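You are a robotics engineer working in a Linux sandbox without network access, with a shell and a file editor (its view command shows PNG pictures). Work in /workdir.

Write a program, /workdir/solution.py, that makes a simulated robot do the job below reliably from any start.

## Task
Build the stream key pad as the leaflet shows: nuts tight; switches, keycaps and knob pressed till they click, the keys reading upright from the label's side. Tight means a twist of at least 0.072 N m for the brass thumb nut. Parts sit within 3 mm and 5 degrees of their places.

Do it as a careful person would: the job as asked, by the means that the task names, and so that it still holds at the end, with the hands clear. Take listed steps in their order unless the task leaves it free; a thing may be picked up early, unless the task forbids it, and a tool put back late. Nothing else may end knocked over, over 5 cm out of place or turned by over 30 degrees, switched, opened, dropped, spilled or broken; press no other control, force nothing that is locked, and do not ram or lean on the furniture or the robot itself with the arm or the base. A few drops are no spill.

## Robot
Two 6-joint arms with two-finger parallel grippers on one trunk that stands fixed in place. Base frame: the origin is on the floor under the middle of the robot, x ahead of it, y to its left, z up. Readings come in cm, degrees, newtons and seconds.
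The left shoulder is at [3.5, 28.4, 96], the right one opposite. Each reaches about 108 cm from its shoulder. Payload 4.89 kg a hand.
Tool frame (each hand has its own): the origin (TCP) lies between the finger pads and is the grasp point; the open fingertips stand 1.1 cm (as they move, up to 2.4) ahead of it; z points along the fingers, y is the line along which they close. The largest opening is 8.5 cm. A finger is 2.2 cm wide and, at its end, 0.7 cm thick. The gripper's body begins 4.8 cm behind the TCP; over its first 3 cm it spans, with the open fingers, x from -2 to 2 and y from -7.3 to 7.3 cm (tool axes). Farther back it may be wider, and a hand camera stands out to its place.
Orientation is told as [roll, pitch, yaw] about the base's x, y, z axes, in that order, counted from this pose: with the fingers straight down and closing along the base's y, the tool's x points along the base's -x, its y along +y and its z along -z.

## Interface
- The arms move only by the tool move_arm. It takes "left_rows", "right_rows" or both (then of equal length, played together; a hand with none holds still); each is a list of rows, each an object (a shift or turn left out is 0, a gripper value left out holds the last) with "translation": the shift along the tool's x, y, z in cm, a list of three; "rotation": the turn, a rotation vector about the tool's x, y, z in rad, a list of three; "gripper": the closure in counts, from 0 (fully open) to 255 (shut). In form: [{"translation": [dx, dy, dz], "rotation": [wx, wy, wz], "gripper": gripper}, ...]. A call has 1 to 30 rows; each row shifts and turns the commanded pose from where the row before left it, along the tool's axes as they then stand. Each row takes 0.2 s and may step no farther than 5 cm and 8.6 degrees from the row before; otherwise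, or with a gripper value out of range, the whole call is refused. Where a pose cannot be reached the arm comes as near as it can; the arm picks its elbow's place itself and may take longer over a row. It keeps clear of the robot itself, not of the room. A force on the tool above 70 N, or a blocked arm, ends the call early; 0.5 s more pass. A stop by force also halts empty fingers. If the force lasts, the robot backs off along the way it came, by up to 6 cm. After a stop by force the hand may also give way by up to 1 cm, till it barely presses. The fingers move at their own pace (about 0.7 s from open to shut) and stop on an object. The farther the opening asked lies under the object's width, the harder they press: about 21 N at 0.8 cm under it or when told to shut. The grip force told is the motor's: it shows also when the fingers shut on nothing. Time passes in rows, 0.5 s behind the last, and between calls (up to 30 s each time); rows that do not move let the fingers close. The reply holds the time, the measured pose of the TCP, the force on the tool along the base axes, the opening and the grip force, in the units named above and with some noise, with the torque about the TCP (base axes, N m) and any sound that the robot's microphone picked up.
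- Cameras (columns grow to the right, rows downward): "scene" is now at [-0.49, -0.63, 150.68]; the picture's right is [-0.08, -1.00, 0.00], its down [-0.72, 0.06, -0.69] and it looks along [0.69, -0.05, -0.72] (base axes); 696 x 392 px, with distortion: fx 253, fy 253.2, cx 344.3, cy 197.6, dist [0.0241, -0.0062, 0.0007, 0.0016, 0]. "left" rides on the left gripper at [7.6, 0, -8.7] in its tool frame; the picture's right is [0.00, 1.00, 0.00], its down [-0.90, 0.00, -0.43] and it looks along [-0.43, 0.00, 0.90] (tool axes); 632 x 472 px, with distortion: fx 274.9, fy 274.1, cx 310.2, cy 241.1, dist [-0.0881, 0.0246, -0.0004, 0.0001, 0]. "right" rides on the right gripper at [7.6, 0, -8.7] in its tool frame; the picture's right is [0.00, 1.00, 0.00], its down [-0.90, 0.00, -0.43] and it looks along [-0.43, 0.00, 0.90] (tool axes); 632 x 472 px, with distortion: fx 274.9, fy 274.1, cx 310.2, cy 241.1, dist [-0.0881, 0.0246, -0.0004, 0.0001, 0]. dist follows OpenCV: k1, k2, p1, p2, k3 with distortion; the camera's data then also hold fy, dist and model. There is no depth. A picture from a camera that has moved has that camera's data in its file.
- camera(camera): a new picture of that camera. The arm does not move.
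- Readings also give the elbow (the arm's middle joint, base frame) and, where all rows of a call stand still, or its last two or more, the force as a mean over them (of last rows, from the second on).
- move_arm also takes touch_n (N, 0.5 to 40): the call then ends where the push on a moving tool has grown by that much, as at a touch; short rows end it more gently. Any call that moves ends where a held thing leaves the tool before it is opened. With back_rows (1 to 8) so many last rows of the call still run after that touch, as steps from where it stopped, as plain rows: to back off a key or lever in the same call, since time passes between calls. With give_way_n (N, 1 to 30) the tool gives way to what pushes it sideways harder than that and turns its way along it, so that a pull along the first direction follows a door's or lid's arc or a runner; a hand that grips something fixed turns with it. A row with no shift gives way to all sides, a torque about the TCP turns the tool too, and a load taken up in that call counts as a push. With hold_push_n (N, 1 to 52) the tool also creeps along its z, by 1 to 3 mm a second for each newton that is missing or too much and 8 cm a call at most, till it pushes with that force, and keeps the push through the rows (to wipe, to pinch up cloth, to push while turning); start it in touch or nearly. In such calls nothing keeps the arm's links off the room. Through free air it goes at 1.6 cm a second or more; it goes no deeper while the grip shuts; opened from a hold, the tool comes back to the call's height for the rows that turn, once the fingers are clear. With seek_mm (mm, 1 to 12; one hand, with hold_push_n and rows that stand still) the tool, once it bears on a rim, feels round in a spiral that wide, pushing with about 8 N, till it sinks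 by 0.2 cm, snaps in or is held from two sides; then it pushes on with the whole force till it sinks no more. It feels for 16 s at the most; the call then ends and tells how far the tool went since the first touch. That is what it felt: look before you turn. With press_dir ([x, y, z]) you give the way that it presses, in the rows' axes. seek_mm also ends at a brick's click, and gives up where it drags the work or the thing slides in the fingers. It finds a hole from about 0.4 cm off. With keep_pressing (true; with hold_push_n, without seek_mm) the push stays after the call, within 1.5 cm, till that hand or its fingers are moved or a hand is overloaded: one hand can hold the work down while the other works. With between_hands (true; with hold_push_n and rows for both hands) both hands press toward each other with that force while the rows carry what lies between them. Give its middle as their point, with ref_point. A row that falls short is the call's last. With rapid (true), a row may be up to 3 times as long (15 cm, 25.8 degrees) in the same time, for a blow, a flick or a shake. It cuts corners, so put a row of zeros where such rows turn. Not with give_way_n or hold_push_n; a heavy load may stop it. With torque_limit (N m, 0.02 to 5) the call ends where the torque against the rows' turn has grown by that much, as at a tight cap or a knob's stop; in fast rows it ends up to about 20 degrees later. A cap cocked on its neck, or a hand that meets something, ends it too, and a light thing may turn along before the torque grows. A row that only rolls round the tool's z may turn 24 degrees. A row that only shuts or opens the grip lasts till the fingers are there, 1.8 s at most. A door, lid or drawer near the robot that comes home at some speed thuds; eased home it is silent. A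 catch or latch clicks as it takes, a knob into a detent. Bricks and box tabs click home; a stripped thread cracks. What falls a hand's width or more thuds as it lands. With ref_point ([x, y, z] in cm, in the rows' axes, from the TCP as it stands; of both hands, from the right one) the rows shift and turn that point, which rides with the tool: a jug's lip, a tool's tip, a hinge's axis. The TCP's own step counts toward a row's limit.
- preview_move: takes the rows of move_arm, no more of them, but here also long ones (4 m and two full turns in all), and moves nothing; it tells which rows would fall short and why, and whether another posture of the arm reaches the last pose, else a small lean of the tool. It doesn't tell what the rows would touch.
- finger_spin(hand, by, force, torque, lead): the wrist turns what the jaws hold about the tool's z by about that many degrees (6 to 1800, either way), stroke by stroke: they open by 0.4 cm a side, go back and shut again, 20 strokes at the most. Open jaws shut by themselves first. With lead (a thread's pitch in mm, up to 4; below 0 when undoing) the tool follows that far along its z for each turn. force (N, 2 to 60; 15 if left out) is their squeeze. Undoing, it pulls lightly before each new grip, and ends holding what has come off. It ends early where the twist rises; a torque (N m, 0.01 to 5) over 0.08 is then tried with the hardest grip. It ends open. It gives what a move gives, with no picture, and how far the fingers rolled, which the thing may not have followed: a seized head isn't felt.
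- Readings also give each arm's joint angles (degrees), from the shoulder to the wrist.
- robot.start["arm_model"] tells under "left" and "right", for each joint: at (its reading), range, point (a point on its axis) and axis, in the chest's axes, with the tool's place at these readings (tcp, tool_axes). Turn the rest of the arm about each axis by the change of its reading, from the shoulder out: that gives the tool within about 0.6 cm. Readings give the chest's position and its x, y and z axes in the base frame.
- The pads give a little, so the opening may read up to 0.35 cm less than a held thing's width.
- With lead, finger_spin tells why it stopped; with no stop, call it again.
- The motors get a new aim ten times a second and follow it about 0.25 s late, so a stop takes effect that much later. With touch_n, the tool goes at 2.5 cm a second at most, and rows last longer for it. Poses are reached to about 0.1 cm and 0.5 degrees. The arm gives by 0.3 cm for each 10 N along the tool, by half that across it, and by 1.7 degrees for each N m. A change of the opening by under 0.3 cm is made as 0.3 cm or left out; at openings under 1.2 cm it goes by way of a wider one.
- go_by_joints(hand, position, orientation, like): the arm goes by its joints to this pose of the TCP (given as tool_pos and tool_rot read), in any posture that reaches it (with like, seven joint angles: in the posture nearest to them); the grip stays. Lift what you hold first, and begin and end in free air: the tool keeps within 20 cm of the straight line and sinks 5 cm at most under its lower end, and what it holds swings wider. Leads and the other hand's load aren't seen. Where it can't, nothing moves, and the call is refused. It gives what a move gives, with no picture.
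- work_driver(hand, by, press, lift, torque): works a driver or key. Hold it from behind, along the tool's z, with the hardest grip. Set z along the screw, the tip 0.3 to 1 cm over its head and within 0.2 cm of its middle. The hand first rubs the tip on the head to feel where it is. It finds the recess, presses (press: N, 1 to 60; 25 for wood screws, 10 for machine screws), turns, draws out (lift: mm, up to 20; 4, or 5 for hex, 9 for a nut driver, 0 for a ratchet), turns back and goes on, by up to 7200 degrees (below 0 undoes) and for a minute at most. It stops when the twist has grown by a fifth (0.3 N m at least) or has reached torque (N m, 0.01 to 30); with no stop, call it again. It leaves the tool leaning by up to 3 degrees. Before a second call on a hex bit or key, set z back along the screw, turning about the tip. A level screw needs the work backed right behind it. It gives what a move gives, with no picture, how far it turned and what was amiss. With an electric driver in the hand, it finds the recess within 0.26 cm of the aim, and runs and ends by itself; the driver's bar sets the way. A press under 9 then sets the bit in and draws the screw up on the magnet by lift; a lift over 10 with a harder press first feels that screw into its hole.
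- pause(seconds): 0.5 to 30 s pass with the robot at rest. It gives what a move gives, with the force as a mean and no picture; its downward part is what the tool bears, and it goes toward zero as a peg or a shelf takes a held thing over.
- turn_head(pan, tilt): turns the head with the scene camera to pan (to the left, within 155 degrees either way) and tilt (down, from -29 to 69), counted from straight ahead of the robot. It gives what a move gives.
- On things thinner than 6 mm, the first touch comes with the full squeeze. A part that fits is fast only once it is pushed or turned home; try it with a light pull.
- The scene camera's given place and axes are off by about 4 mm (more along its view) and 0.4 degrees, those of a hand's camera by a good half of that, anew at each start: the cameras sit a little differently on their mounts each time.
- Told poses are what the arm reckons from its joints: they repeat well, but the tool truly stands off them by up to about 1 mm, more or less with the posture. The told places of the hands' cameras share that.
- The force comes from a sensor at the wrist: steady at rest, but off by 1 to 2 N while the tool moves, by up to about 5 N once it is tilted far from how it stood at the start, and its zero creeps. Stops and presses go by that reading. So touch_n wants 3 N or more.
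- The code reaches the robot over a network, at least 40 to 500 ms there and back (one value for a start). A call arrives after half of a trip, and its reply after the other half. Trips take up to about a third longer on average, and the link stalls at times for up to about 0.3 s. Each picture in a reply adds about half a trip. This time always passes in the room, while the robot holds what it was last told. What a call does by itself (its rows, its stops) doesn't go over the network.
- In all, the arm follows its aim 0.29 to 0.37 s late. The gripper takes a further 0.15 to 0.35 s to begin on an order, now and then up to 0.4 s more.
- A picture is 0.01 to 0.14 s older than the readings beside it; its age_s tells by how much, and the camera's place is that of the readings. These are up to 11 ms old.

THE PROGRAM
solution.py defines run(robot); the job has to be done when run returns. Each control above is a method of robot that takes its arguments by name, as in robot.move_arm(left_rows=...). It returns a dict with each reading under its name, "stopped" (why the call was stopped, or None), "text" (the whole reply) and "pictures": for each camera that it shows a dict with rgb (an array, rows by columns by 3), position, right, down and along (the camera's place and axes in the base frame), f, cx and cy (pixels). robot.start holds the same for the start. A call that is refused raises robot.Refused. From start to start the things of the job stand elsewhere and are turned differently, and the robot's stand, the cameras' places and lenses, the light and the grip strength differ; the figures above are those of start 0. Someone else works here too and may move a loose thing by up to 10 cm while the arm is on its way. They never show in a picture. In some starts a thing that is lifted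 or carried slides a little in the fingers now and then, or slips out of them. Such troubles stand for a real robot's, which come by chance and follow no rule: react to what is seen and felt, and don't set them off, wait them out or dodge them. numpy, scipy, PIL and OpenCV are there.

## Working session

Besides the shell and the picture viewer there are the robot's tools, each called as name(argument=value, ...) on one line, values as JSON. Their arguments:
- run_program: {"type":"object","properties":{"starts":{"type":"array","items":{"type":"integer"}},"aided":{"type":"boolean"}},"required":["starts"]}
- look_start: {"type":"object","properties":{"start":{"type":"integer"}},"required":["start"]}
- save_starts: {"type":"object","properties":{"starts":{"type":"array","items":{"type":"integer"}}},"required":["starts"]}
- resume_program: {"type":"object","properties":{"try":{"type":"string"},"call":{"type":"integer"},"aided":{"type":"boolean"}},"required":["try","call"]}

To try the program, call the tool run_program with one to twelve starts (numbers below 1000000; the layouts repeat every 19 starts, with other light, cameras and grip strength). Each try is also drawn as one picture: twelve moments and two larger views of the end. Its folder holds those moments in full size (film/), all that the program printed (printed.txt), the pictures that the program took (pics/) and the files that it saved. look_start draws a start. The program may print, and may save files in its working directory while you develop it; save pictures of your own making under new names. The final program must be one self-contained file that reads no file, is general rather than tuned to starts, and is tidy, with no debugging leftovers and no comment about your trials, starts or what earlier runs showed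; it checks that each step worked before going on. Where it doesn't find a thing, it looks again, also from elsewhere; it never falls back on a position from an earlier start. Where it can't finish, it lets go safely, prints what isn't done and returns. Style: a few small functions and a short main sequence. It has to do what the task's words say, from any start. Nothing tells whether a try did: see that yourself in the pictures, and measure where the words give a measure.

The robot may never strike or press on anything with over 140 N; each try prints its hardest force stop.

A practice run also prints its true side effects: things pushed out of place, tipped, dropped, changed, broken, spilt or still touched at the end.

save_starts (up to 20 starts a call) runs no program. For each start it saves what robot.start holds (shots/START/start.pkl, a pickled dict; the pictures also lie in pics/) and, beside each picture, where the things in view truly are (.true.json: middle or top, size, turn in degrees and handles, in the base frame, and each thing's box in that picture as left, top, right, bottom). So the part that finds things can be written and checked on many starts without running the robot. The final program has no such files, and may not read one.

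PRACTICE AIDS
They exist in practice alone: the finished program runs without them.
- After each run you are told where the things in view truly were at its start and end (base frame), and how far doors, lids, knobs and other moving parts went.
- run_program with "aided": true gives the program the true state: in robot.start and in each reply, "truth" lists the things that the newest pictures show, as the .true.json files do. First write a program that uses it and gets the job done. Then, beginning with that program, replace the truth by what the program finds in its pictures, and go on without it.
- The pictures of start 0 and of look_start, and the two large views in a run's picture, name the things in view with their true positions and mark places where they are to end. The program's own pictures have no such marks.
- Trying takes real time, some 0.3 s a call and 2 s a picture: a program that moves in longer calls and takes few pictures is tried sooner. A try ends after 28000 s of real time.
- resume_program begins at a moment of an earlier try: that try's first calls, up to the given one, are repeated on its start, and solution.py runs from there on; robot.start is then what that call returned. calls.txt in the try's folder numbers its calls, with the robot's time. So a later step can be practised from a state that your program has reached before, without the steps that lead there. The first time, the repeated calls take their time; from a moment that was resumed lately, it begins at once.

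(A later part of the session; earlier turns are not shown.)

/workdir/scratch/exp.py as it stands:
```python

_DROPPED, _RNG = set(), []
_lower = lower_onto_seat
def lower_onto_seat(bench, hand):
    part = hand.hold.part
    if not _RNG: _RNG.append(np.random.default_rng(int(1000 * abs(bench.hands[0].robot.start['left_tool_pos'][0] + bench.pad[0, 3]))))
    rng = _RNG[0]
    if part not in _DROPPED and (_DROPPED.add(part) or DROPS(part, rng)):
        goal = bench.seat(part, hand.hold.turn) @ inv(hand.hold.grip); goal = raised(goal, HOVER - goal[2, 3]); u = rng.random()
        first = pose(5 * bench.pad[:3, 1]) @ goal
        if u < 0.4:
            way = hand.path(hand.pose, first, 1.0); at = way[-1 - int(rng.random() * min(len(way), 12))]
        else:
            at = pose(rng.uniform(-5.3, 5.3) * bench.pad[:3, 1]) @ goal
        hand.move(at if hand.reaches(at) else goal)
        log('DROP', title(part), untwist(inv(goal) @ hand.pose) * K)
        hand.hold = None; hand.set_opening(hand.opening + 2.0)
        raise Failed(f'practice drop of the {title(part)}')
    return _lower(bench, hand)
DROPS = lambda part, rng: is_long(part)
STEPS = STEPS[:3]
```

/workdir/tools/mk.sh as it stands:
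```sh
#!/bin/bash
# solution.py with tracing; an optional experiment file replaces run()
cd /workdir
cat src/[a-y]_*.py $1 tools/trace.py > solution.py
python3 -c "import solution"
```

```bash
cd /workdir && cat src/h_plan.py src/i_job.py
```

```text
# ---------------------------------------------------------------- choosing grasps and places

# turn: the part's yaw on its goal, or None if it has to be set down first; overlap: how far something is in the fingers' way
Grasp = namedtuple('Grasp', 'cost tool opening turn overlap')
Hold = namedtuple('Hold', 'part grip turn')  # grip: the part's pose in the tool frame


def strain(hand, tool):
    """How awkward a pose is for an arm."""
    _, slack, roll, _ = hand.posture(tool)
    return (roll / 120) ** 2 + max(0, 2 - slack) if hand.reaches(tool) else np.inf


def closed_on(kind, middle, less):
    """The tool pose of a grip whose fingers point at `middle`, `less` short of the usual depth."""
    return middle @ pose((0, 0, GRIPS[kind].depth - less - fingertip(GRIPS[kind].width)))


def direct_grasps(hand, part, T, goal):
    """Grasps from which a part goes straight to its goal, with the fingers closing across the pad."""
    period = SYMMETRY[part.kind] or 20
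    ways = product((0, 1.5, -1.5, 3, -3), (0, 10, -10, 20, -20), (0, 0.15)) if is_long(part) else [(0, 0, 0)]
    for (shift, lean, less), side in product(ways, range(0, 360, min(period, 180))):
        grip = closed_on(part.kind, downward((shift, 0, GRIPS[part.kind].middle), side, lean), less)
        for turn in range(0, 360, period):
            if part.kind == 'nut' or (turn + side) % 180 == 0:
                end = goal @ pose(yaw=turn) @ grip
                cost = abs(shift) * (1 + (part == BASE)) + abs(lean) / 8 + 25 * less + max(strain(hand, raised(end, h)) for h in (0, 4))
                yield cost, T @ grip, turn


def loose_grasps(part, T):
    """Grasps from which a small part is set down upright, or as nearly so as can be."""
    middle = apply(T, (0, 0, GRIPS[part.kind].middle))
    for side in range(0, 360, SYMMETRY[part.kind] and 90 or 20):
        across = (T @ pose(yaw=side))[:3, 1]
        slant, yaw = np.degrees(np.arcsin(abs(across[2]))), np.degrees(np.arctan2(-across[0], across[1]))
        for lean, less in product(range(-45, 31, 15), (-0.3, 0, 0.25, 0.5) if slant < 46 else ()):
            tool = closed_on(part.kind, downward(middle, yaw, lean), less)
            crooked = np.degrees(np.arccos(np.clip(-tool[:3, 2] @ T[:3, 2], -1, 1)))
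            left = tilt_of(upright_lean(inv(tool) @ T) @ inv(tool) @ T)
            yield 10 + (slant + left) / 4 + (crooked + abs(lean)) / 30 + 4 * abs(less + 0.1), tool, None


def leans(T):
    """Whether a layer leans on something with one long edge down on the board."""
    return abs(T[2, 1]) > 0.15 and laid_flat(T)[2, 3] < BOARD + 0.4


def laid_flat(T):
    """The pose of a layer that leans, as if it were let down about its lower long edge."""
    return raised(T @ pose(roll=-np.degrees(np.arctan2(T[2, 1], T[2, 2]))), -2.4 * abs(T[2, 1]))


def rescue_grasps(part, T):
    """Grasps anywhere along a layer that reach down to its lower edge, from which it is laid down elsewhere."""
    for shift, side, lean, less in product(range(-7, 8), (0, 180), (0, 20, -20), (0, 0.15)):
        grip = closed_on(part.kind, downward((shift, 0, GRIPS[part.kind].middle), side, lean), less)
        yield 5 + abs(shift) + abs(lean) / 8 + 25 * less, laid_flat(T) @ grip, None


def upright_lean(grip):
    """The tool's orientation, at yaw 0, that holds a part most nearly upright."""
    return min((downward((0, 0, 0), 0, lean) for lean in range(-50, 31, 5)), key=lambda R: tilt_of(R @ grip))


def choose_grasp(bench, hand, part, T, goal):
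    """The cheapest grasp that the arm reaches and that keeps the fingers off everything else."""
    width, obstacles = GRIPS[part.kind].width, bench.obstacles(part, T) + bench.ground()
    others = () if part == BASE else rescue_grasps(part, T) if is_long(part) else loose_grasps(part, T)
    options = [*(() if part in LAYERS and leans(T) else direct_grasps(hand, part, T, goal)), *others]
    options = [(cost + max(strain(hand, tool), strain(hand, backed(tool, 5)))
                + 3 * sum(norm(tool - tried) < 0.6 for tried in bench.grasps.get(part, [])), tool, turn) for cost, tool, turn in options]
    hands = {gap: np.r_[hand_points(width + 2 * gap), hand_points(width)[::3]] for gap in (0.7, 0.4, 0.2)}
    best = Grasp(200, None, None, None, np.inf)
    for cost, tool, turn in sorted(options, key=lambda option: option[0]):
        for gap, points in hands.items():
            if cost + 3 * (0.7 - gap) < best.cost:
                overlap = max(0, -clearance(apply(tool, points), obstacles).min() - 0.02)
                grasp = Grasp(cost + 3 * (0.7 - gap) + 150 * overlap, tool, width + 2 * gap, turn, overlap)
                best = min(best, grasp, key=lambda g: g.cost)
    return best


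def spare_reach(hand, points):
    return min(hand.posture(downward(at))[1] for at in np.reshape(points, (-1, 3)))


def hand_for(bench, at, goal):
    """The hand that reaches a place best; one that also reaches the goal comes first."""
    def merit(hand):
        spare = spare_reach(hand, [*at[:2], HOVER])
        return spare + 100 * (min(spare, spare_reach(hand, [*goal[:2, 3], HOVER])) > 1.5)
    return bench.take(max(bench.hands, key=merit))


def free_spots(bench, obstacles, half_x, half_y, yaws):
    """Poses on the kit board at which a rectangle stays clear of the edges and of all things, each with its room."""
    area = level_grid(pose((0, 0, 0.3)), half_x, half_y, 0.5).reshape(-1, 3)
    for at, yaw in product(level_grid(bench.board, 27, 12, 1.5).reshape(-1, 3), yaws):
        room = room_at(bench, obstacles, apply(pose(at, yaw), area))
        if room > 0:
            yield pose(at, yaw), room


def room_at(bench, obstacles, points):
    edge = ((30, 15) - np.abs(apply(inv(bench.board), points)[:, :2])).min()
    return min(edge, clearance(points, obstacles).min()) if edge > 0 else edge


def pad_cost(bench, obstacles, T):
    """How badly a pose of the pad suits the work: too far for a hand, too crowded or too near the board's edge."""
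    left, right = (spare_reach(hand, apply(T, [(x, 0, HOVER - BOARD) for x in STUDS])) for hand in bench.hands)
    body, sides = (level_grid(T @ pose((0, 0, z)), x, y, 0.7).reshape(-1, 3) for x, y, z in ((8.4, 2.8, 0.3), (4.9, 4.2, 0.9)))
    crowding = max(0, 0.8 - room_at(bench, obstacles, body)) + max(0, -clearance(sides, obstacles).min())
    return 20 * crowding + 100 * (left < 2) + 15 * (right < 2) + 50 * (tilt_of(T) > 2)


def better_pad_pose(bench):
    """Where the pad should be moved to, or None if it may stay."""
    obstacles = bench.obstacles(BASE)
    cost = pad_cost(bench, obstacles, bench.pad)
    if cost < 12:
        return None
    spots = [T for T, room in free_spots(bench, obstacles, 9, 3.5, range(0, 180, 15))]
    costs = [pad_cost(bench, obstacles, T) + 0.1 * norm(T[:3, 3] - bench.pad[:3, 3]) + abs(wrap(yaw_of(T) - yaw_of(bench.pad), 180)) / 60
             + sum(0.5 * max(0, 7 - spare_reach(hand, apply(T, [(x, 0, 7) for x in STUDS]))) for hand in bench.hands)
             + 2 * max(0, 2.5 - room_at(bench, obstacles, apply(T, corners('base')))) for T in spots]
    return spots[np.argmin(costs)] if spots and min(costs) < cost else None


def way_out(bench, hand, part, T):
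    """The start of the shut fingers, and their shift, that best push a layer end-on into the open."""
    obstacles, fingers, options = bench.obstacles(part, T), hand_points(0), []
    body = level_grid(T @ pose((0, 0, 0.2)), 8.4, 2.4, 0.6).reshape(-1, 3)
    sides = level_grid(raised(laid_flat(T), 0.3), 7.6, 3.2, 0.4)[[0, -1]]
    for way, length, offset, turn in product((1, -1), (3, 5, 7, 10), (0, 0.7, -0.7, 1.4, -1.4), (0, 180)):
        along, end = way * pose(yaw=yaw_of(T))[:3, 0], apply(T, (-way * 8.4, offset, 0))
        tip = np.r_[end[:2], max(end[2] - 0.6, BOARD + 0.12)] - 1.7 * along
        tool, shift = backed(downward(tip, yaw_of(T) + turn), fingertip(0)), length * along
        overlap = max(-clearance(apply(tool, fingers) + k * shift, obstacles).min() for k in (0, 0.3, 0.6, 1))
        rubbing = sum(np.mean(clearance(body + k * shift, obstacles) < -0.1) for k in (0.3, 0.6, 1))
        beside = clearance(sides + shift, obstacles).min(0)
        room = max(beside[k:k + 7].min() for k in range(len(beside) - 6))
        overhang = max(0, (np.abs(apply(inv(bench.board), T[:3, 3] + shift)[:2]) - (28, 12)).max())
        cost = 30 * max(0, overlap + 0.4) + 40 * rubbing + 10 * max(0, 0.7 - room) + 5 * overhang + 0.3 * length + abs(offset)
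        options.append((cost + strain(hand, raised(tool, 4)) + strain(hand, pose(shift) @ tool), tool, shift))
    cost, tool, shift = min(options, key=lambda option: option[0])
    if cost > 100:
        raise Failed(f'there is no way to free the {title(part)}')
    return tool, shift


def resting_poses(bench, hand):
    """Tool poses that lay the held long part down, best first: back where it was, else on a free spot."""
    part, grip, _ = hand.hold
    yield from (bench.homes[part] @ pose(yaw=yaw) @ inv(grip) for yaw in (0, 180) if part in bench.homes)
    spots = free_spots(bench, bench.obstacles(part), 9, 3.5, range(0, 360, 30))
    yield from (T @ inv(grip) for T, room in sorted(spots, key=lambda spot: -spot[1]))


def standing_poses(bench, hand):
    """Tool poses that stand the held small part on a free spot from which it can be taken to its seat, best first."""
    part, grip, _ = hand.hold
    seat, lean, options = bench.seat(part)[:3, 3] + (0, 0, 4), upright_lean(grip), []
    turns = [pose(yaw=yaw) @ lean for yaw in range(0, 360, 15)]
    turns = [pose(-np.r_[(R @ grip)[:2, 3], apply(R @ grip, corners(part.kind))[:, 2].min()]) @ R for R in turns]
    for spot, room in free_spots(bench, bench.obstacles(), 1, 1, [0]):
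        at = spot[:3, 3] + (0, 0, 4)
        onward = max(spare_reach(other, [at, seat]) for other in bench.hands)
        options.append((3 * max(0, 4 - room) + 10 * max(0, 4 - onward) + max(0, 4 - spare_reach(hand, at)) + 0.05 * norm(at - seat), spot))
    for _, spot in sorted(options, key=lambda option: option[0]):
        yield min((spot @ R for R in turns), key=lambda tool: strain(hand, tool) + strain(hand, raised(tool, 5)))


def tool_over(bench, hand, part, height, turns=(0, 180)):
    """The handiest tool pose that points down at a part's seat from a height above it."""
    return min((bench.seat(part) @ downward((0, 0, height), turn) for turn in turns), key=lambda tool: strain(hand, raised(tool, 2)))


# ---------------------------------------------------------------- finding, taking and setting down

def locate(bench, part):
    """Finds a loose part from close by. Returns the hand that saw it and its pose."""
    for at in [bench.loose[part][:3, 3]] if is_long(part) else bench.places(part):
        hand = hand_for(bench, at, bench.seat(part))
        if is_long(part):
            T, share = fit_long(part.kind, [bench.loose[part]], close_views(hand, at, 9, 6.5))
            log('  long', title(part), sh(T), share)
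            if share > 0.45:
                return hand, T
        else:
            T = identify(part, at, close_views(hand, at, 7.3, 3.6))
            fixed = [bench.seat(other)[:3, 3] for other in bench.mounted if other.kind == part.kind]
            if T is not None and all(norm(T[:3, 3] - seat) > 1 for seat in fixed):
                return hand, T
    raise Failed(f'the {title(part)} is not where it was seen')


def pick_up(bench, hand, part, T, grasp):
    if grasp.tool is None:
        raise Failed(f'there is no way to grasp the {title(part)}')
    grip = GRIPS[part.kind]
    if is_long(part) and grasp.turn is None:
        grip, T = grip._replace(width=grip.width * np.sqrt(1 - T[2, 1] ** 2)), laid_flat(T)
    log('grasp', title(part), hand.side, sh(T), 'cost', grasp.cost, 'open', grasp.opening, 'turn', grasp.turn, untwist(inv(T) @ grasp.tool @ DOWN) * K)
    bench.grasps.setdefault(part, []).append(grasp.tool)
    hand.move(backed(grasp.tool, np.clip((HOVER - grasp.tool[2, 3]) / -grasp.tool[2, 2], 4, 8)), opening=grasp.opening)
    hand.move(backed(grasp.tool, 2), step=2)
    if hand.move(grasp.tool, step=0.4, touch_n=4) and norm(hand.pose[:3, 3] - grasp.tool[:3, 3]) > 0.3:
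        raise Failed(f'something is in the way of the {title(part)}')
    hand.set_opening(grip.width - grip.give - 0.9)
    hand.rows([{}])
    if hand.reading('finger_force') < 3 or not -0.45 < grip.width - hand.opening < 0.45 + 1.5 * grip.give:
        raise Failed(f'the fingers missed the {title(part)}')
    held = inv(hand.pose) @ T
    held[1, 3] -= apply(held, (0, 0, grip.middle))[1]
    hand.hold = Hold(part, held, grasp.turn)
    if grasp.turn is not None and (part == BASE or part not in bench.homes):
        bench.homes[part] = T
    bench.erase(part, T)
    hand.rise()


def let_go(hand):
    """Opens the fingers a little and draws them back."""
    give, hand.hold = GRIPS[hand.hold.part.kind].give if hand.hold else 0, None
    hand.set_opening(min(8.5, hand.opening + 1.3 + 1.5 * give))
    hand.move(backed(hand.pose, 2.5), step=1.5)
    hand.rise()


def set_down(hand, tool):
    hand.move(raised(tool, HOVER - tool[2, 3]))
    hand.move(raised(tool, 2), step=2)
    hand.move(raised(tool, -0.4), step=0.35, touch_n=3)
    let_go(hand)


def set_aside(bench, hand):
    """Puts what a hand holds on a free spot."""
    part, grip, _ = hand.hold
    hand.rise()
    for tool in (resting_poses if is_long(part) else standing_poses)(bench, hand):
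        if hand.reaches(tool) and hand.reaches(raised(tool, 5)):
            bench.set_aside = [apply(tool @ grip, (0, 0, 0.5))]
            if part in LAYERS:
                bench.loose[part] = tool @ grip
            return set_down(hand, tool)
    raise Failed(f'there is no room to set the {title(part)} down')


def push_clear(bench, hand, part, T):
    """Pushes a layer that the fingers cannot get round into the open."""
    tool, shift = way_out(bench, hand, part, T)
    log('slide', title(part), sh(T), shift, sh(tool))
    hand.move(raised(tool, HOVER - tool[2, 3]), opening=0)
    hand.move(raised(tool, 2), step=2)
    hand.move(tool, step=0.4, touch_n=4)
    hand.move(pose(shift * (1 + 0.6 / norm(shift))) @ hand.pose, step=0.4, touch_n=12)
    hand.move(pose(-0.1 * shift) @ hand.pose)
    hand.rise()
    bench.erase(part, T)
    bench.loose[part], bench.grasps[part] = pose(shift) @ T, []


def fetch(bench, part):
    """Returns a hand that holds a part so that it can go to its seat, after as many regrips as that takes."""
    for _ in range(6):
        hand, T = locate(bench, part)
        bench.set_aside, grasp = [], choose_grasp(bench, hand, part, T, bench.seat(part))
        tries = sum(norm(tool[:2, 3] - T[:2, 3]) < 8 for tool in bench.grasps.get(part, []))
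        if is_long(part) and (grasp.overlap > 0.05 or tries > 1 and tilt_of(T) > 5):
            push_clear(bench, hand, part, T)
            continue
        pick_up(bench, hand, part, T, grasp)
        if grasp.turn is not None:
            return hand
        set_aside(bench, hand)
    raise Failed(f'the {title(part)} cannot be taken the right way')


# ---------------------------------------------------------------- measuring the pad and the parts

def covering(views, bench, parts):
    """The views without what some small parts on the pad cover."""
    solids = [solid + part.seat for part in parts if not is_long(part) for solid in SHAPES[part.kind].solids]
    return [view.without(solids, bench.pad) for view in views]


def measure_pad(bench):
    """Finds the pad from close by, and its front by the label."""
    top = top_of(bench.mounted)
    T = bench.seat(top)
    hand = hand_for(bench, T[:3, 3], T)
    T, share = fit_long(top.kind, [T], covering(close_views(hand, T[:3, 3], 9, 6.5), bench, bench.mounted))
    if share < 0.4:
        raise Failed('the pad is not where it was seen')
    T = max((T @ inv(pose(top.seat)) @ pose(yaw=yaw) for yaw in (0, 180)), key=lambda T: T[:3, 1] @ (T[:3, 3] - hand.shoulder))
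    hand.move(viewpoint(hand, apply(T, (0, -7, 0)), 9, yaw_of(T) + 90), opening=8.5)
    bench.pad = T if has_label(T, hand.look()) else T @ pose(yaw=180)
    log('pad', sh(bench.pad), share)
    return hand


def set_up_pad(bench):
    """Makes sure that the pad stands level, free and within reach."""
    for _ in range(4):
        hand, goal = measure_pad(bench), better_pad_pose(bench)
        if goal is None:
            bench.ready = True
            return
        log('move pad to', sh(goal))
        pick_up(bench, hand, BASE, bench.pad, choose_grasp(bench, hand, BASE, bench.pad, goal))
        bench.pad = goal @ pose(yaw=hand.hold.turn)
        set_down(hand, bench.pad @ inv(hand.hold.grip))
    raise Failed('the pad cannot be brought within reach')


def side_views(hand, tool, pad):
    """Views from either side of a tool pose above the pad."""
    views = []
    for side in (5, -5):
        beside = raised(pose(side * pad[:3, 1]) @ tool, HOVER - tool[2, 3])
        hand.move(beside if hand.reaches(beside) else raised(tool, HOVER - tool[2, 3]), opening=3.0)
        views.append(hand.look())
    return views


def track_pad(bench, views, parts):
    """Measures the pad, with some parts on it, anew in the frame of the hand that took the views. False if it is not there."""
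    last = raised(bench.pad, BOARD - bench.pad[2, 3])
    for step in (0.4, 0.9):
        T, share = best_fit(stack(parts), [last @ pose((x, y, 0)) for x, y in product((0, step, -step), repeat=2)], views, LEVEL)
        log('track', untwist(inv(last) @ T) * K, share, 'z', T[2, 3])
        if share > (0.62 if step < 0.5 else 0.52):
            bench.pad = T
            return True
    return False


def check_grip(hand, earlier):
    """Measures how the part sits in the fingers. They centre and square it, but it may have slid between them."""
    part, grip, _ = hand.hold
    view, shape = hand.look(), SHAPES[part.kind]
    if part.kind == 'foam':
        shape = Shape(*([piece * (1, hand.opening / GRIPS['foam'].width, 1) for piece in pieces] for pieces in shape))
    if is_long(part):
        T, share = fit(shape, view.tool @ grip, [view], FREE, (9, 6, 4, 3, 2, 1.5))
        log('held', untwist(inv(view.tool @ grip) @ T) * K, share, hand.opening)
        grip, steady = inv(view.tool) @ T, share > 0.5
    else:
        square, body = pose(grip[:3, 3]) @ DOWN, Shape(shape.solids[:1], shape.rims or [shape.solids[0][-4:]])
        T, share = fit(body, view.tool @ square, [steady_view(earlier + [view])], (0.3, FIXED, FIXED, FIXED, 0.03, FIXED))
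        slide, turn = untwist(inv(view.tool @ square) @ T)[0], yaw_of(inv(square) @ grip)
        log('held', untwist(inv(view.tool @ square) @ T) * K, share, hand.opening)
        grip = square @ pose((slide, 0, 0), 90 * round(turn / 90) if SYMMETRY[part.kind] else turn)
        steady = share > 0.52 and abs(slide) < 0.14
        if part.kind == 'keycap':
            log('legend', read_legend(part.colour, view.tool @ grip, [view]))
            steady &= read_legend(part.colour, view.tool @ grip, [view]).argmax() == 0
    if not steady:
        raise Failed(f'the {title(part)} has shifted in the fingers')
    hand.hold = hand.hold._replace(grip=grip)


def layer_sits(bench, views, part):
    pixels = [view.project(level_grid(raised(bench.seat(part), 0.3), 8, 2, 0.3)) for view in views]
    covered = np.concatenate([coloured(view.sample(p), part.colour)[view.shows(p)] for view, p in zip(views, pixels)]).mean()
    log('colour', covered)
    if covered < 0.5 or not track_pad(bench, views, bench.mounted + [part]):
        return False
    T, share = best_fit(SHAPES[part.kind], [raised(bench.seat(part), height) for height in (0, 0.5, 1, 1.5)], views, FREE)
    miss = untwist(inv(bench.seat(part)) @ T)
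    log('sits', title(part), miss * K, share)
    return share > 0.45 and (np.abs(miss) < (0.3, 0.3, 0.5, 0.15, 0.035, 0.035)).all()


def small_part_sits(bench, views, part):
    """It may still stand proud of its seat."""
    others = [other for other in bench.mounted if other != part]
    if not track_pad(bench, covering(views, bench, [part]), others):
        return False
    views, shape = covering(views, bench, others), Shape(SHAPES[part.kind].solids[:3], SHAPES[part.kind].rims)
    slack = (0.3, 0.3, 0.3, FIXED, FIXED, 0.2 if SYMMETRY[part.kind] else FIXED)
    T, share = best_fit(shape, [raised(bench.seat(part), height) for height in (0, 0.4)], views, slack)
    miss, match = untwist(inv(bench.seat(part)) @ T), max(Patch(part, view, apply(T, (0, 0, 0.7))).overlap(T) for view in views)
    legend = read_legend(part.colour, T, views)[0] if part.kind == 'keycap' else 1
    log('sits', title(part), miss * K, share, match, legend)
    return share > 0.4 and match > 0.25 and legend > 0.6 and norm(miss[:2]) < 0.3 and -0.35 < miss[2] < 0.7 and abs(miss[5]) < 0.09


def sits(bench, hand, part):
    """Whether a part is seen on its seat, at a first look or at a second one from elsewhere."""
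    check = layer_sits if is_long(part) else small_part_sits
    tools = [tool_over(bench, hand, part, 3, turns) for turns in ((0, 180), (35, 145, 215, 325))]
    return any(check(bench, side_views(hand, tool, bench.pad), part) for tool in tools)


# ---------------------------------------------------------------- putting parts on and making them fast

def height_over(hand, tool):
    return hand.pose[2, 3] - tool[2, 3]


def push(hand, force, **options):
    """Presses along the fingers. Returns True if something clicked."""
    text = hand.rows([{}] * 5, hold_push_n=force, **options)['text']
    return 'snap' in text or 'click' in text


def lower_onto_seat(bench, hand):
    """Brings the held part over its seat and down till it touches. Returns the tool pose that would seat it."""
    def goal():
        return bench.seat(hand.hold.part, hand.hold.turn) @ inv(hand.hold.grip)

    views, held = side_views(hand, goal(), bench.pad), SHAPES[hand.hold.part.kind].solids
    if not track_pad(bench, [view.without(held, view.tool @ hand.hold.grip) for view in views], bench.mounted):
        bench.ready = False
        raise Failed('the pad has moved')
    hand.move(raised(goal(), HOVER - goal()[2, 3]))
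    check_grip(hand, views)
    hand.move(raised(goal(), 2.1), step=1)
    hand.move(raised(goal(), -0.25), step=0.25, touch_n=3)
    log('down', untwist(inv(goal()) @ hand.pose) * K)
    return goal()


def slip_on(hand, goal):
    """Lets the held layer down over the studs. If it has stopped on them, it is pushed, and then they are felt for."""
    limit = 0.3 if hand.hold.part.kind == 'plate' else 0.6
    for options in ({}, {'seek_mm': 3}):
        if height_over(hand, goal) > limit:
            push(hand, 8, **options)
            log('sought' if options else 'pushed', untwist(inv(goal) @ hand.pose) * K)
    if height_over(hand, goal) > limit:
        raise Failed(f'the {title(hand.hold.part)} does not go over the studs')
    let_go(hand)
    return True


def press_in(hand, goal):
    """Presses the held part onto its seat and lets go. Returns True if it clicked."""
    clicked = push(hand, 6)
    log('pushed', height_over(hand, goal))
    if not clicked and height_over(hand, goal) > 0.27:
        clicked = push(hand, 10, seek_mm=3)
        log('sought', untwist(inv(goal) @ hand.pose) * K)
        if not clicked and height_over(hand, goal) > 0.27 and 'it sank' not in hand.reply['text']:
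            raise Failed(f'the {title(hand.hold.part)} does not go in')
    clicked = clicked or push(hand, 15)
    log('clicked', clicked, height_over(hand, goal))
    hand.rows([{}])
    let_go(hand)
    return clicked


def spin(hand, angle, torque):
    """Screws a nut on by some angle. Returns True once it resists with the torque."""
    reply = hand.call('finger_spin', hand=hand.side, by=angle, lead=0.7, torque=torque)
    if 'nothing' in reply['text']:
        raise Failed('the nut is not between the fingers')
    return 'rose to the torque' in reply['text']


def screw_tight(hand):
    hand.hold = None
    if not any(spin(hand, 1800, 0.085) and spin(hand, 90, 0.11) for _ in range(5)):
        raise Failed('the nut does not get tight')
    hand.rise()
    return True


def place(bench, part):
    """Puts a part on its seat. Returns True if it is fast there."""
    hand = fetch(bench, part)
    goal = lower_onto_seat(bench, hand)
    fast = slip_on(hand, goal) if is_long(part) else screw_tight(hand) if part.kind == 'nut' else press_in(hand, goal)
    if not sits(bench, hand, part):
        raise Failed(f'the {title(part)} does not sit right')
    return fast


def secure(bench, hand, part):
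    """Makes fast a part that rests on its seat: a nut by turning it, the others by pressing with the shut fingertips."""
    if part.kind == 'nut':
        tool = closed_on('nut', tool_over(bench, hand, part, GRIPS['nut'].middle, range(0, 360, 20)), 0.1)
        hand.move(raised(tool, 2.5), opening=3.0)
        if hand.move(tool, step=0.4, touch_n=4) and height_over(hand, tool) > 0.3:
            raise Failed('something is in the way of the nut')
        screw_tight(hand)
    else:
        tool = tool_over(bench, hand, part, corners(part.kind)[:, 2].max() + fingertip(0))
        hand.move(raised(tool, 1.5), opening=0)
        hand.move(raised(tool, -0.4), step=0.25, touch_n=3)
        log('top', height_over(hand, tool))
        push(hand, 32)
        proud = height_over(hand, tool)
        log('pressed', proud)
        hand.move(backed(hand.pose, 2.5))
        if abs(proud) > 0.27:
            raise Failed(f'the {title(part)} does not go home')


def seen_on_seat(bench, part):
    return sits(bench, hand_for(bench, bench.seat(part)[:3, 3], bench.seat(part)), part)


def mount(bench, part):
    """Puts a part on, unless a mishap has left it on its seat already, and makes it fast."""
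    if part in bench.grasps and seen_on_seat(bench, part):
        fast = is_long(part)
    else:
        fast = place(bench, part)
    if not fast or DEV_SECURE(part):
        secure(bench, bench.working, part)
    bench.loose.pop(part, None)
    bench.mounted.append(part)


def retighten(bench, part):
    """Tries a nut again, as the other one's pull on the foam may have eased it."""
    if not seen_on_seat(bench, part):
        raise Failed('the nut is not on its stud')
    secure(bench, bench.working, part)


# ---------------------------------------------------------------- the job

def free_hands(bench):
    for hand in bench.hands:
        if hand.hold:
            set_aside(bench, hand)
        elif hand.pose[2, 3] < HOVER - 1:
            let_go(hand)


def persist(bench, step, part):
    """Does a step. After a mishap the hands are freed and the table is looked over before it is tried again."""
    for attempt in range(ATTEMPTS):
        try:
            if attempt or bench.picture is None:
                free_hands(bench)
                bench.survey(attempt)
            if not bench.ready:
                set_up_pad(bench)
            return step(bench, part)
        except Failed as trouble:
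            print(trouble); log('TROUBLE', trouble)
    raise Failed(f'giving up on the {title(part)}')


ATTEMPTS = 8
STEPS = [(mount, part) for part in LAYERS + NUTS] + [(retighten, NUTS[0])] + [(mount, part) for part in SWITCHES + KEYCAPS + [KNOB]]


def run(robot):
    bench = Bench(robot)
    try:
        for hand in bench.hands:
            park(hand)
        for step, part in STEPS:
            persist(bench, step, part)
        print('done')
    except Failed as trouble:
        print('not done', trouble)
    park(bench.working)
```

```bash
cd /workdir && cat tools/at.py tools/seg.sh tools/resume0.py; for s in 95 97 100 105; do echo "=== $s"; grep -E 'DROP|long|grasp|slide|TROUBLE|STEP' runs/018_start$s/log.txt | cut -c1-200 | head -40; done
```

```text
# at.py zoom box cols run:pattern:nth:back ...   shows the shot(s) taken before the nth log line that matches
exec(open('/workdir/tools/dev.py').read())
import re
def shot_before(run, pat, nth, back=0):
    L=open(glob.glob(f'/workdir/runs/{run}*/log.txt')[0]).read().split('\n'); last=None; n=0
    for l in L:
        m=re.match(r'  #\d+ shot (\d+)',l)
        if m: last=int(m[1])
        elif re.search(pat,l):
            if n==nth: return last-back
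            n+=1
_C={}
def view_of(run,i):
    if run not in _C: _C.clear(); _C[run]=load(run)
    s=_C[run][i]; p=dict(s['pic']); p['rgb']=cv2.imdecode(np.frombuffer(s['png'],np.uint8),1)
    v=View(p,s['opening'],s['err'],s['gain']); v.info=s; v.pic=p
    v.fits=[(SHAPES[n] if isinstance(n,str) else Shape(*n),T,q) for n,T,q in s['fits']]; return v
if sys.argv[0].endswith('at.py'):
    k=float(sys.argv[1]); box=tuple(int(a) for a in sys.argv[2].split(',')); ims=[]; names=[]
    for a in sys.argv[4:]:
        run,pat,nth,back=a.split(':'); i=shot_before(run,pat,int(nth),int(back)); v=view_of(run,i)
        ims.append(shot(v,k,box,last=1,fits=not os.environ.get('NOFIT'))); names.append(f'{run[-2:]} #{i}')
    sheet(ims,int(sys.argv[3]),'/workdir/scratch/a.png',names)
#!/bin/bash
# seg.sh run pattern nth count
f=$(ls -d /workdir/runs/$1*)/log.txt
n=$(grep -n -E "$2" $f | sed -n "$(($3+1))p" | cut -d: -f1)
tail -n +$n $f | grep -v ' shot ' | head -$4 | sed "s/the commanded pose is now the measured one//; s/stopped in row/row/; s/'//g; s/, /,/g" | cut -c1-${5:-175}
# resume0.py run step [extra.py]: like resume.py, but from any call within a step: begins with a new survey
import sys,pickle,zlib,base64,subprocess,numpy as np
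run,step=sys.argv[1],int(sys.argv[2]); last=int(sys.argv[3]); extra=open(sys.argv[4]).read() if len(sys.argv)>4 else ''
S=pickle.load(open(f'/workdir/runs/{run}/shots.pkl','rb'))
cal={s['side']:(s['err'].tolist(),s['gain'].tolist()) for s in S}
L=[l for l in open(f'/workdir/runs/{run}/log.txt') if l.startswith('pad ')][-1]
import re,json
m=re.match(r'pad (\[.*\]) y(\S+)',L)
open('/workdir/scratch/exp.py','w').write(f'''

def prepare(bench): pass
def run(robot):
    bench = Bench(robot)
    for h in bench.hands:
        h.mount_error, h.gain = map(np.array, {cal!r}[h.side]); h.calibrated = True
    bench.mounted = list(dict.fromkeys(p for f, p in STEPS[:{step}]))
    bench.pad, bench.ready = pose({m[1]}, {m[2]}), True
    bench.working = min(bench.hands, key=lambda h: h.pose[2, 3])
    prepare(bench)
    try:
        for step, part in STEPS[{step}:{last}+1]:
            persist(bench, step, part)
        print('done')
    except Failed as trouble:
        print('not done', trouble)
    park(bench.working)
'''+extra)
subprocess.run(['/workdir/tools/mk.sh','scratch/exp.py'])
=== 95
STEP 0 foam call 2 clock 0
grasp base right [79.63, -3.56, 72.71] y-16.8 t0.0 cost 0.12 open 6.95 turn 0 [0.0, 0.0, 2.46, 0.0, -0.0, 0.0]
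  long foam [84.16, 20.1, 73.45] y-89.9 t0.0 0.87
grasp foam left [84.16, 20.1, 73.45] y-89.9 t0.0 cost 0.53 open 6.16 turn 0 [-0.0, 0.0, 2.11, -0.0, -0.0, -0.0]
DROP foam [0.09, -5.02, 0.09, -0.0, 0.1, 0.39]
TROUBLE practice drop of the foam
  long foam [72.02, -7.25, 73.27] y180.0 t11.7 0.67
slide foam [72.02, -7.25, 73.27] y180.0 t11.7 [-5.0, 0.0, 0.0] [82.12, -7.25, 75.2] y180.0 t180.0
  long foam [67.05, -7.31, 72.78] y-0.1 t0.0 0.91
grasp foam right [67.05, -7.31, 72.78] y-0.1 t0.0 cost 10.03 open 6.16 turn None [-5.0, 0.0, 2.11, 0.0, -0.0, 0.0]
  long foam [79.07, 5.47, 72.62] y-179.9 t0.0 0.88
grasp foam left [79.07, 5.47, 72.62] y-179.9 t0.0 cost 0.06 open 6.16 turn 180 [0.0, 0.0, 2.11, 0.0, 0.0, 180.01]
STEP 1 circuit board call 188 clock 376.00
  long circuit board [76.18, 20.07, 73.47] y-89.9 t0.0 0.85
grasp circuit board left [76.18, 20.07, 73.47] y-89.9 t0.0 cost 0.52 open 6.16 turn 0 [0.0, 0.0, 1.86, -0.0, -0.0, -0.0]
DROP circuit board [0.02, 2.24, 0.01, -0.1, -0.1, 0.4]
TROUBLE practice drop of the circuit board
  long circuit board [72.11, 0.96, 72.61] y-0.0 t0.0 0.43
TROUBLE the circuit board is not where it was seen
  long circuit board [71.6, 0.96, 72.68] y179.9 t0.0 0.42
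TROUBLE the circuit board is not where it was seen
  long circuit board [71.6, 0.96, 72.69] y179.9 t0.0 0.44
TROUBLE the circuit board is not where it was seen
  long circuit board [72.14, 0.96, 72.69] y-0.0 t0.0 0.43
TROUBLE the circuit board is not where it was seen
  long circuit board [72.1, 0.97, 72.71] y-0.0 t0.0 0.43
TROUBLE the circuit board is not where it was seen
  long circuit board [71.64, 0.97, 72.66] y179.9 t0.0 0.45
TROUBLE the circuit board is not where it was seen
  long circuit board [72.1, 0.97, 72.69] y-0.0 t0.0 0.44
TROUBLE the circuit board is not where it was seen
=== 97
STEP 0 foam call 2 clock 0
grasp base left [78.06, 4.49, 72.63] y-101.0 t0.0 cost 0.82 open 6.95 turn 180 [0.0, 0.0, 2.46, 0.0, -0.0, 0.0]
  long foam [84.47, 29.5, 73.49] y-90.1 t0.0 0.92
grasp foam left [84.47, 29.5, 73.49] y-90.1 t0.0 cost 0.90 open 6.16 turn 180 [0.0, 0.0, 2.11, 0.0, -0.0, 180.01]
DROP foam [-0.03, 5.07, 0.08, -0.1, 0.2, -0.2]
TROUBLE practice drop of the foam
  long foam [80.26, 2.91, 72.68] y89.8 t0.0 0.79
slide foam [80.26, 2.91, 72.68] y89.8 t0.0 [0.02, 5.0, 0.0] [80.22, -7.19, 75.2] y89.8 t180.0
  long foam [80.31, 7.92, 72.68] y-90.1 t0.0 0.80
grasp foam left [80.31, 7.92, 72.68] y-90.1 t0.0 cost 10.43 open 6.16 turn None [-5.0, 0.0, 2.11, 0.0, -0.0, -0.0]
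  long foam [84.46, 29.36, 73.48] y89.8 t0.0 0.87
grasp foam left [84.46, 29.36, 73.48] y89.8 t0.0 cost 0.90 open 6.16 turn 0 [0.0, 0.0, 2.11, -0.0, -0.0, 0.0]
STEP 1 circuit board call 185 clock 297.40
  long circuit board [76.49, 29.5, 73.51] y-90.1 t0.0 0.86
grasp circuit board left [76.49, 29.5, 73.51] y-90.1 t0.0 cost 0.92 open 6.16 turn 0 [0.0, 0.0, 1.86, 0.0, -0.0, 0.0]
DROP circuit board [-0.02, 0.33, -0.02, -0.4, -0.1, 0.26]
TROUBLE practice drop of the circuit board
  long circuit board [74.98, 3.04, 74.93] y-89.4 t0.0 0.59
grasp circuit board left [74.98, 3.04, 74.93] y-89.4 t0.0 cost 0.69 open 6.16 turn 0 [0.0, 0.0, 1.86, -0.0, -0.0, -0.0]
STEP 2 plate call 256 clock 400.60
  long plate [68.47, 29.49, 73.5] y-90.1 t0.0 0.89
grasp plate left [68.47, 29.49, 73.5] y-90.1 t0.0 cost 0.92 open 6.20 turn 0 [0.0, 0.0, 2.1, -0.0, -0.0, 0.0]
DROP plate [-0.09, 2.13, -0.01, -0.1, -0.0, -0.04]
TROUBLE practice drop of the plate
  long plate [113.91, -26.18, 74.17] y175.5 t0.0 0.11
TROUBLE the plate is not where it was seen
  long plate [57.42, 30.29, 72.41] y-90.1 t0.0 0.34
TROUBLE the plate is not where it was seen
  long plate [57.43, 30.65, 72.48] y-90.2 t0.0 0.33
TROUBLE the plate is not where it was seen
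  long plate [92.36, 22.81, 72.95] y89.9 t18.1 0.26
TROUBLE the plate is not where it was seen
  long plate [57.45, 30.18, 72.22] y89.8 t15.3 0.43
TROUBLE the plate is not where it was seen
  long plate [57.45, 30.54, 72.16] y-90.1 t16.6 0.39
TROUBLE the plate is not where it was seen
  long plate [57.37, 25.71, 72.47] y89.8 t0.0 0.38
TROUBLE the plate is not where it was seen
=== 100
STEP 0 foam call 2 clock 0
grasp base left [80.39, 2.91, 72.65] y-17.6 t0.0 cost 0.00 open 6.95 turn 180 [0.0, -0.0, 2.46, 0.0, -0.0, 0.0]
  long foam [84.1, 19.87, 73.47] y-91.2 t0.0 0.90
grasp foam left [84.1, 19.87, 73.47] y-91.2 t0.0 cost 0.50 open 6.16 turn 0 [-0.0, -0.0, 2.11, -0.0, -0.0, -0.0]
DROP foam [0.01, -2.0, 0.06, -0.0, 0.1, 0.25]
TROUBLE practice drop of the foam
  long foam [71.72, -1.27, 73.68] y165.4 t21.3 0.94
slide foam [71.72, -1.27, 73.68] y165.4 t21.3 [4.84, -1.26, -0.0] [61.78, 0.65, 75.23] y165.4 t180.0
  long foam [76.37, -3.3, 73.58] y165.4 t20.1 0.85
grasp foam right [76.37, -3.3, 72.75] y165.4 t0.4 cost 10.07 open 6.16 turn None [-5.0, -0.0, 2.11, 0.0, -0.0, 180.01]
TROUBLE the foam has slipped out of the fingers
  long foam [76.26, -3.6, 72.73] y-14.4 t0.0 0.87
grasp foam right [76.26, -3.6, 72.73] y-14.4 t0.0 cost 11.07 open 6.16 turn None [6.0, 0.0, 2.11, -0.0, -0.0, 0.0]
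  long foam [73.86, -18.56, 72.76] y-150.0 t0.0 0.87
grasp foam right [73.86, -18.56, 72.76] y-150.0 t0.0 cost 0.14 open 6.16 turn 180 [0.0, 0.0, 2.11, 0.0, -0.0, 180.01]
STEP 1 circuit board call 231 clock 385.40
  long circuit board [76.11, 19.98, 73.48] y-91.2 t0.0 0.89
grasp circuit board left [76.11, 19.98, 73.48] y-91.2 t0.0 cost 0.50 open 6.16 turn 0 [0.0, 0.0, 1.86, 0.0, -0.0, -0.0]
DROP circuit board [-0.01, 3.5, 0.12, 0.0, 0.1, -0.04]
TROUBLE practice drop of the circuit board
  long circuit board [73.72, 6.16, 73.73] y-14.9 t27.1 0.92
slide circuit board [73.72, 6.16, 73.73] y-14.9 t27.1 [-4.83, 1.29, 0.0] [83.81, 4.77, 75.2] y165.1 t180.0
  long circuit board [69.01, 8.28, 73.47] y-12.7 t19.8 0.57
grasp circuit board left [69.01, 8.28, 72.66] y-12.7 t0.7 cost 14.75 open 6.16 turn None [-6.0, 0.0, 2.01, 0.0, -0.0, -0.0]
TROUBLE the fingers missed the circuit board
  long circuit board [69.1, 8.07, 73.59] y-13.6 t23.2 0.91
grasp circuit board left [69.1, 8.07, 72.65] y-13.6 t0.1 cost 18.63 open 6.16 turn None [-7.0, 0.0, 2.01, 0.0, -0.0, 0.0]
TROUBLE the fingers missed the circuit board
  long circuit board [69.19, 8.28, 73.43] y-14.9 t18.5 0.89
slide circuit board [69.19, 8.28, 73.43] y-14.9 t18.5 [-2.9, 0.77, 0.0] [78.95, 5.68, 75.2] y165.1 t180.0
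  long circuit board [66.36, 9.59, 72.67] y-15.2 t0.0 0.84
grasp circuit board left [66.36, 9.59, 72.67] y-15.2 t0.0 cost 8.90 open 5.56 turn 0 [-3.0, 0.0, 2.01, 0.0, -0.0, -0.0]
TROUBLE the fingers missed the circuit board
  long circuit board [66.36, 9.6, 72.67] y-15.2 t0.0 0.86
grasp circuit board left [66.36, 9.6, 72.67] y-15.2 t0.0 cost 12.31 open 5.56 turn 0 [-3.0, 0.0, 2.01, 0.0, -0.0, 0.0]
TROUBLE the fingers missed the circuit board
  long circuit board [66.37, 9.57, 72.65] y-15.2 t0.0 0.83
grasp circuit board left [66.37, 9.57, 72.65] y-15.2 t0.0 cost 17.95 open 6.16 turn None [-4.0, 0.0, 2.01, 0.0, -0.0, -0.0]
TROUBLE the fingers missed the circuit board
  long circuit board [66.37, 9.66, 72.67] y-15.0 t0.0 0.87
=== 105
STEP 0 foam call 2 clock 0
grasp base left [92.06, 9.98, 72.43] y178.5 t1.2 cost 1.64 open 6.95 turn 180 [0.27, 0.0, 2.44, 15.69, -0.0, 179.33]
  long foam [89.54, 29.47, 73.43] y-89.4 t0.0 0.90
grasp foam left [89.54, 29.47, 73.43] y-89.4 t0.0 cost 0.91 open 6.16 turn 0 [-0.0, 0.0, 2.11, 0.0, -0.0, 180.01]
DROP foam [-5.87, -1.33, 0.1, 0.51, 0.07, -7.64]
TROUBLE practice drop of the foam
  long foam [83.65, -5.09, 73.86] y67.5 t26.8 0.90
grasp foam right [83.65, -5.09, 72.78] y67.5 t0.3 cost 10.16 open 6.16 turn None [5.0, 0.0, 2.11, -0.0, -0.0, -0.0]
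TROUBLE the fingers missed the foam
  long foam [83.49, -4.88, 73.87] y-118.9 t27.2 0.91
grasp foam right [83.49, -4.88, 72.77] y-118.9 t0.2 cost 9.13 open 6.16 turn None [-4.0, 0.0, 2.11, 0.0, -0.0, 180.01]
TROUBLE the fingers missed the foam
  long foam [86.68, -6.48, 72.77] y-116.8 t0.0 0.86
grasp foam right [86.68, -6.48, 72.77] y-116.8 t0.0 cost 0.21 open 6.16 turn 0 [0.0, 0.0, 2.11, 0.0, -0.0, 180.01]
STEP 1 circuit board call 246 clock 362.50
  long circuit board [81.54, 29.47, 73.45] y-89.4 t0.0 0.88
grasp circuit board left [81.54, 29.47, 73.45] y-89.4 t0.0 cost 0.91 open 6.16 turn 0 [-0.0, -0.0, 1.86, 0.0, 0.0, 180.01]
DROP circuit board [-1.51, -3.78, -0.09, 0.28, -0.3, -2.49]
TROUBLE practice drop of the circuit board
  long circuit board [79.74, -8.99, 73.78] y-135.2 t25.1 0.88
slide circuit board [79.74, -8.99, 73.78] y-135.2 t25.1 [2.13, 2.12, 0.0] [72.58, -16.12, 75.58] y-135.2 t180.0
  long circuit board [82.39, -7.39, 73.57] y-135.7 t19.0 0.85
grasp circuit board right [82.39, -7.39, 72.79] y-135.7 t0.1 cost 13.80 open 6.16 turn None [-5.0, 0.0, 2.01, 0.0, 0.0, 180.01]
TROUBLE the fingers missed the circuit board
  long circuit board [82.64, -7.62, 73.54] y-136.6 t18.2 0.86
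grasp circuit board right [82.64, -7.62, 72.79] y-136.6 t0.2 cost 14.80 open 6.16 turn None [-6.0, -0.0, 2.01, 0.0, 0.0, 180.01]
TROUBLE the fingers missed the circuit board
  long circuit board [83.03, -7.94, 72.76] y-138.7 t0.0 0.84
grasp circuit board right [83.03, -7.94, 72.76] y-138.7 t0.0 cost 13.79 open 6.16 turn None [-5.0, 0.0, 2.01, 0.0, -0.0, 180.01]
TROUBLE the fingers missed the circuit board
  long circuit board [83.03, -7.94, 72.78] y-138.8 t0.0 0.85
grasp circuit board right [83.03, -7.94, 72.78] y-138.8 t0.0 cost 14.79 open 6.16 turn None [-6.0, -0.0, 2.01, 0.0, -0.0, 180.01]
TROUBLE the fingers missed the circuit board
  long circuit board [82.99, -7.9, 72.78] y-138.2 t0.0 0.84
grasp circuit board right [82.99, -7.9, 72.78] y-138.2 t0.0 cost 15.41 open 6.16 turn None [-5.0, 0.0, 2.01, -0.0, -0.0, -0.0]
TROUBLE the fingers missed the circuit board
  long circuit board [83.01, -7.94, 72.79] y-138.6 t0.0 0.86
grasp circuit board right [83.01, -7.94, 72.79] y-138.6 t0.0 cost 16.41 open 6.16 turn None [-7.0, 0.0, 2.01, 0.0, 0.0, 180.01]
TROUBLE the fingers missed the circuit board
  long circuit board [83.09, -8.0, 72.77] y-139.0 t0.0 0.87
```

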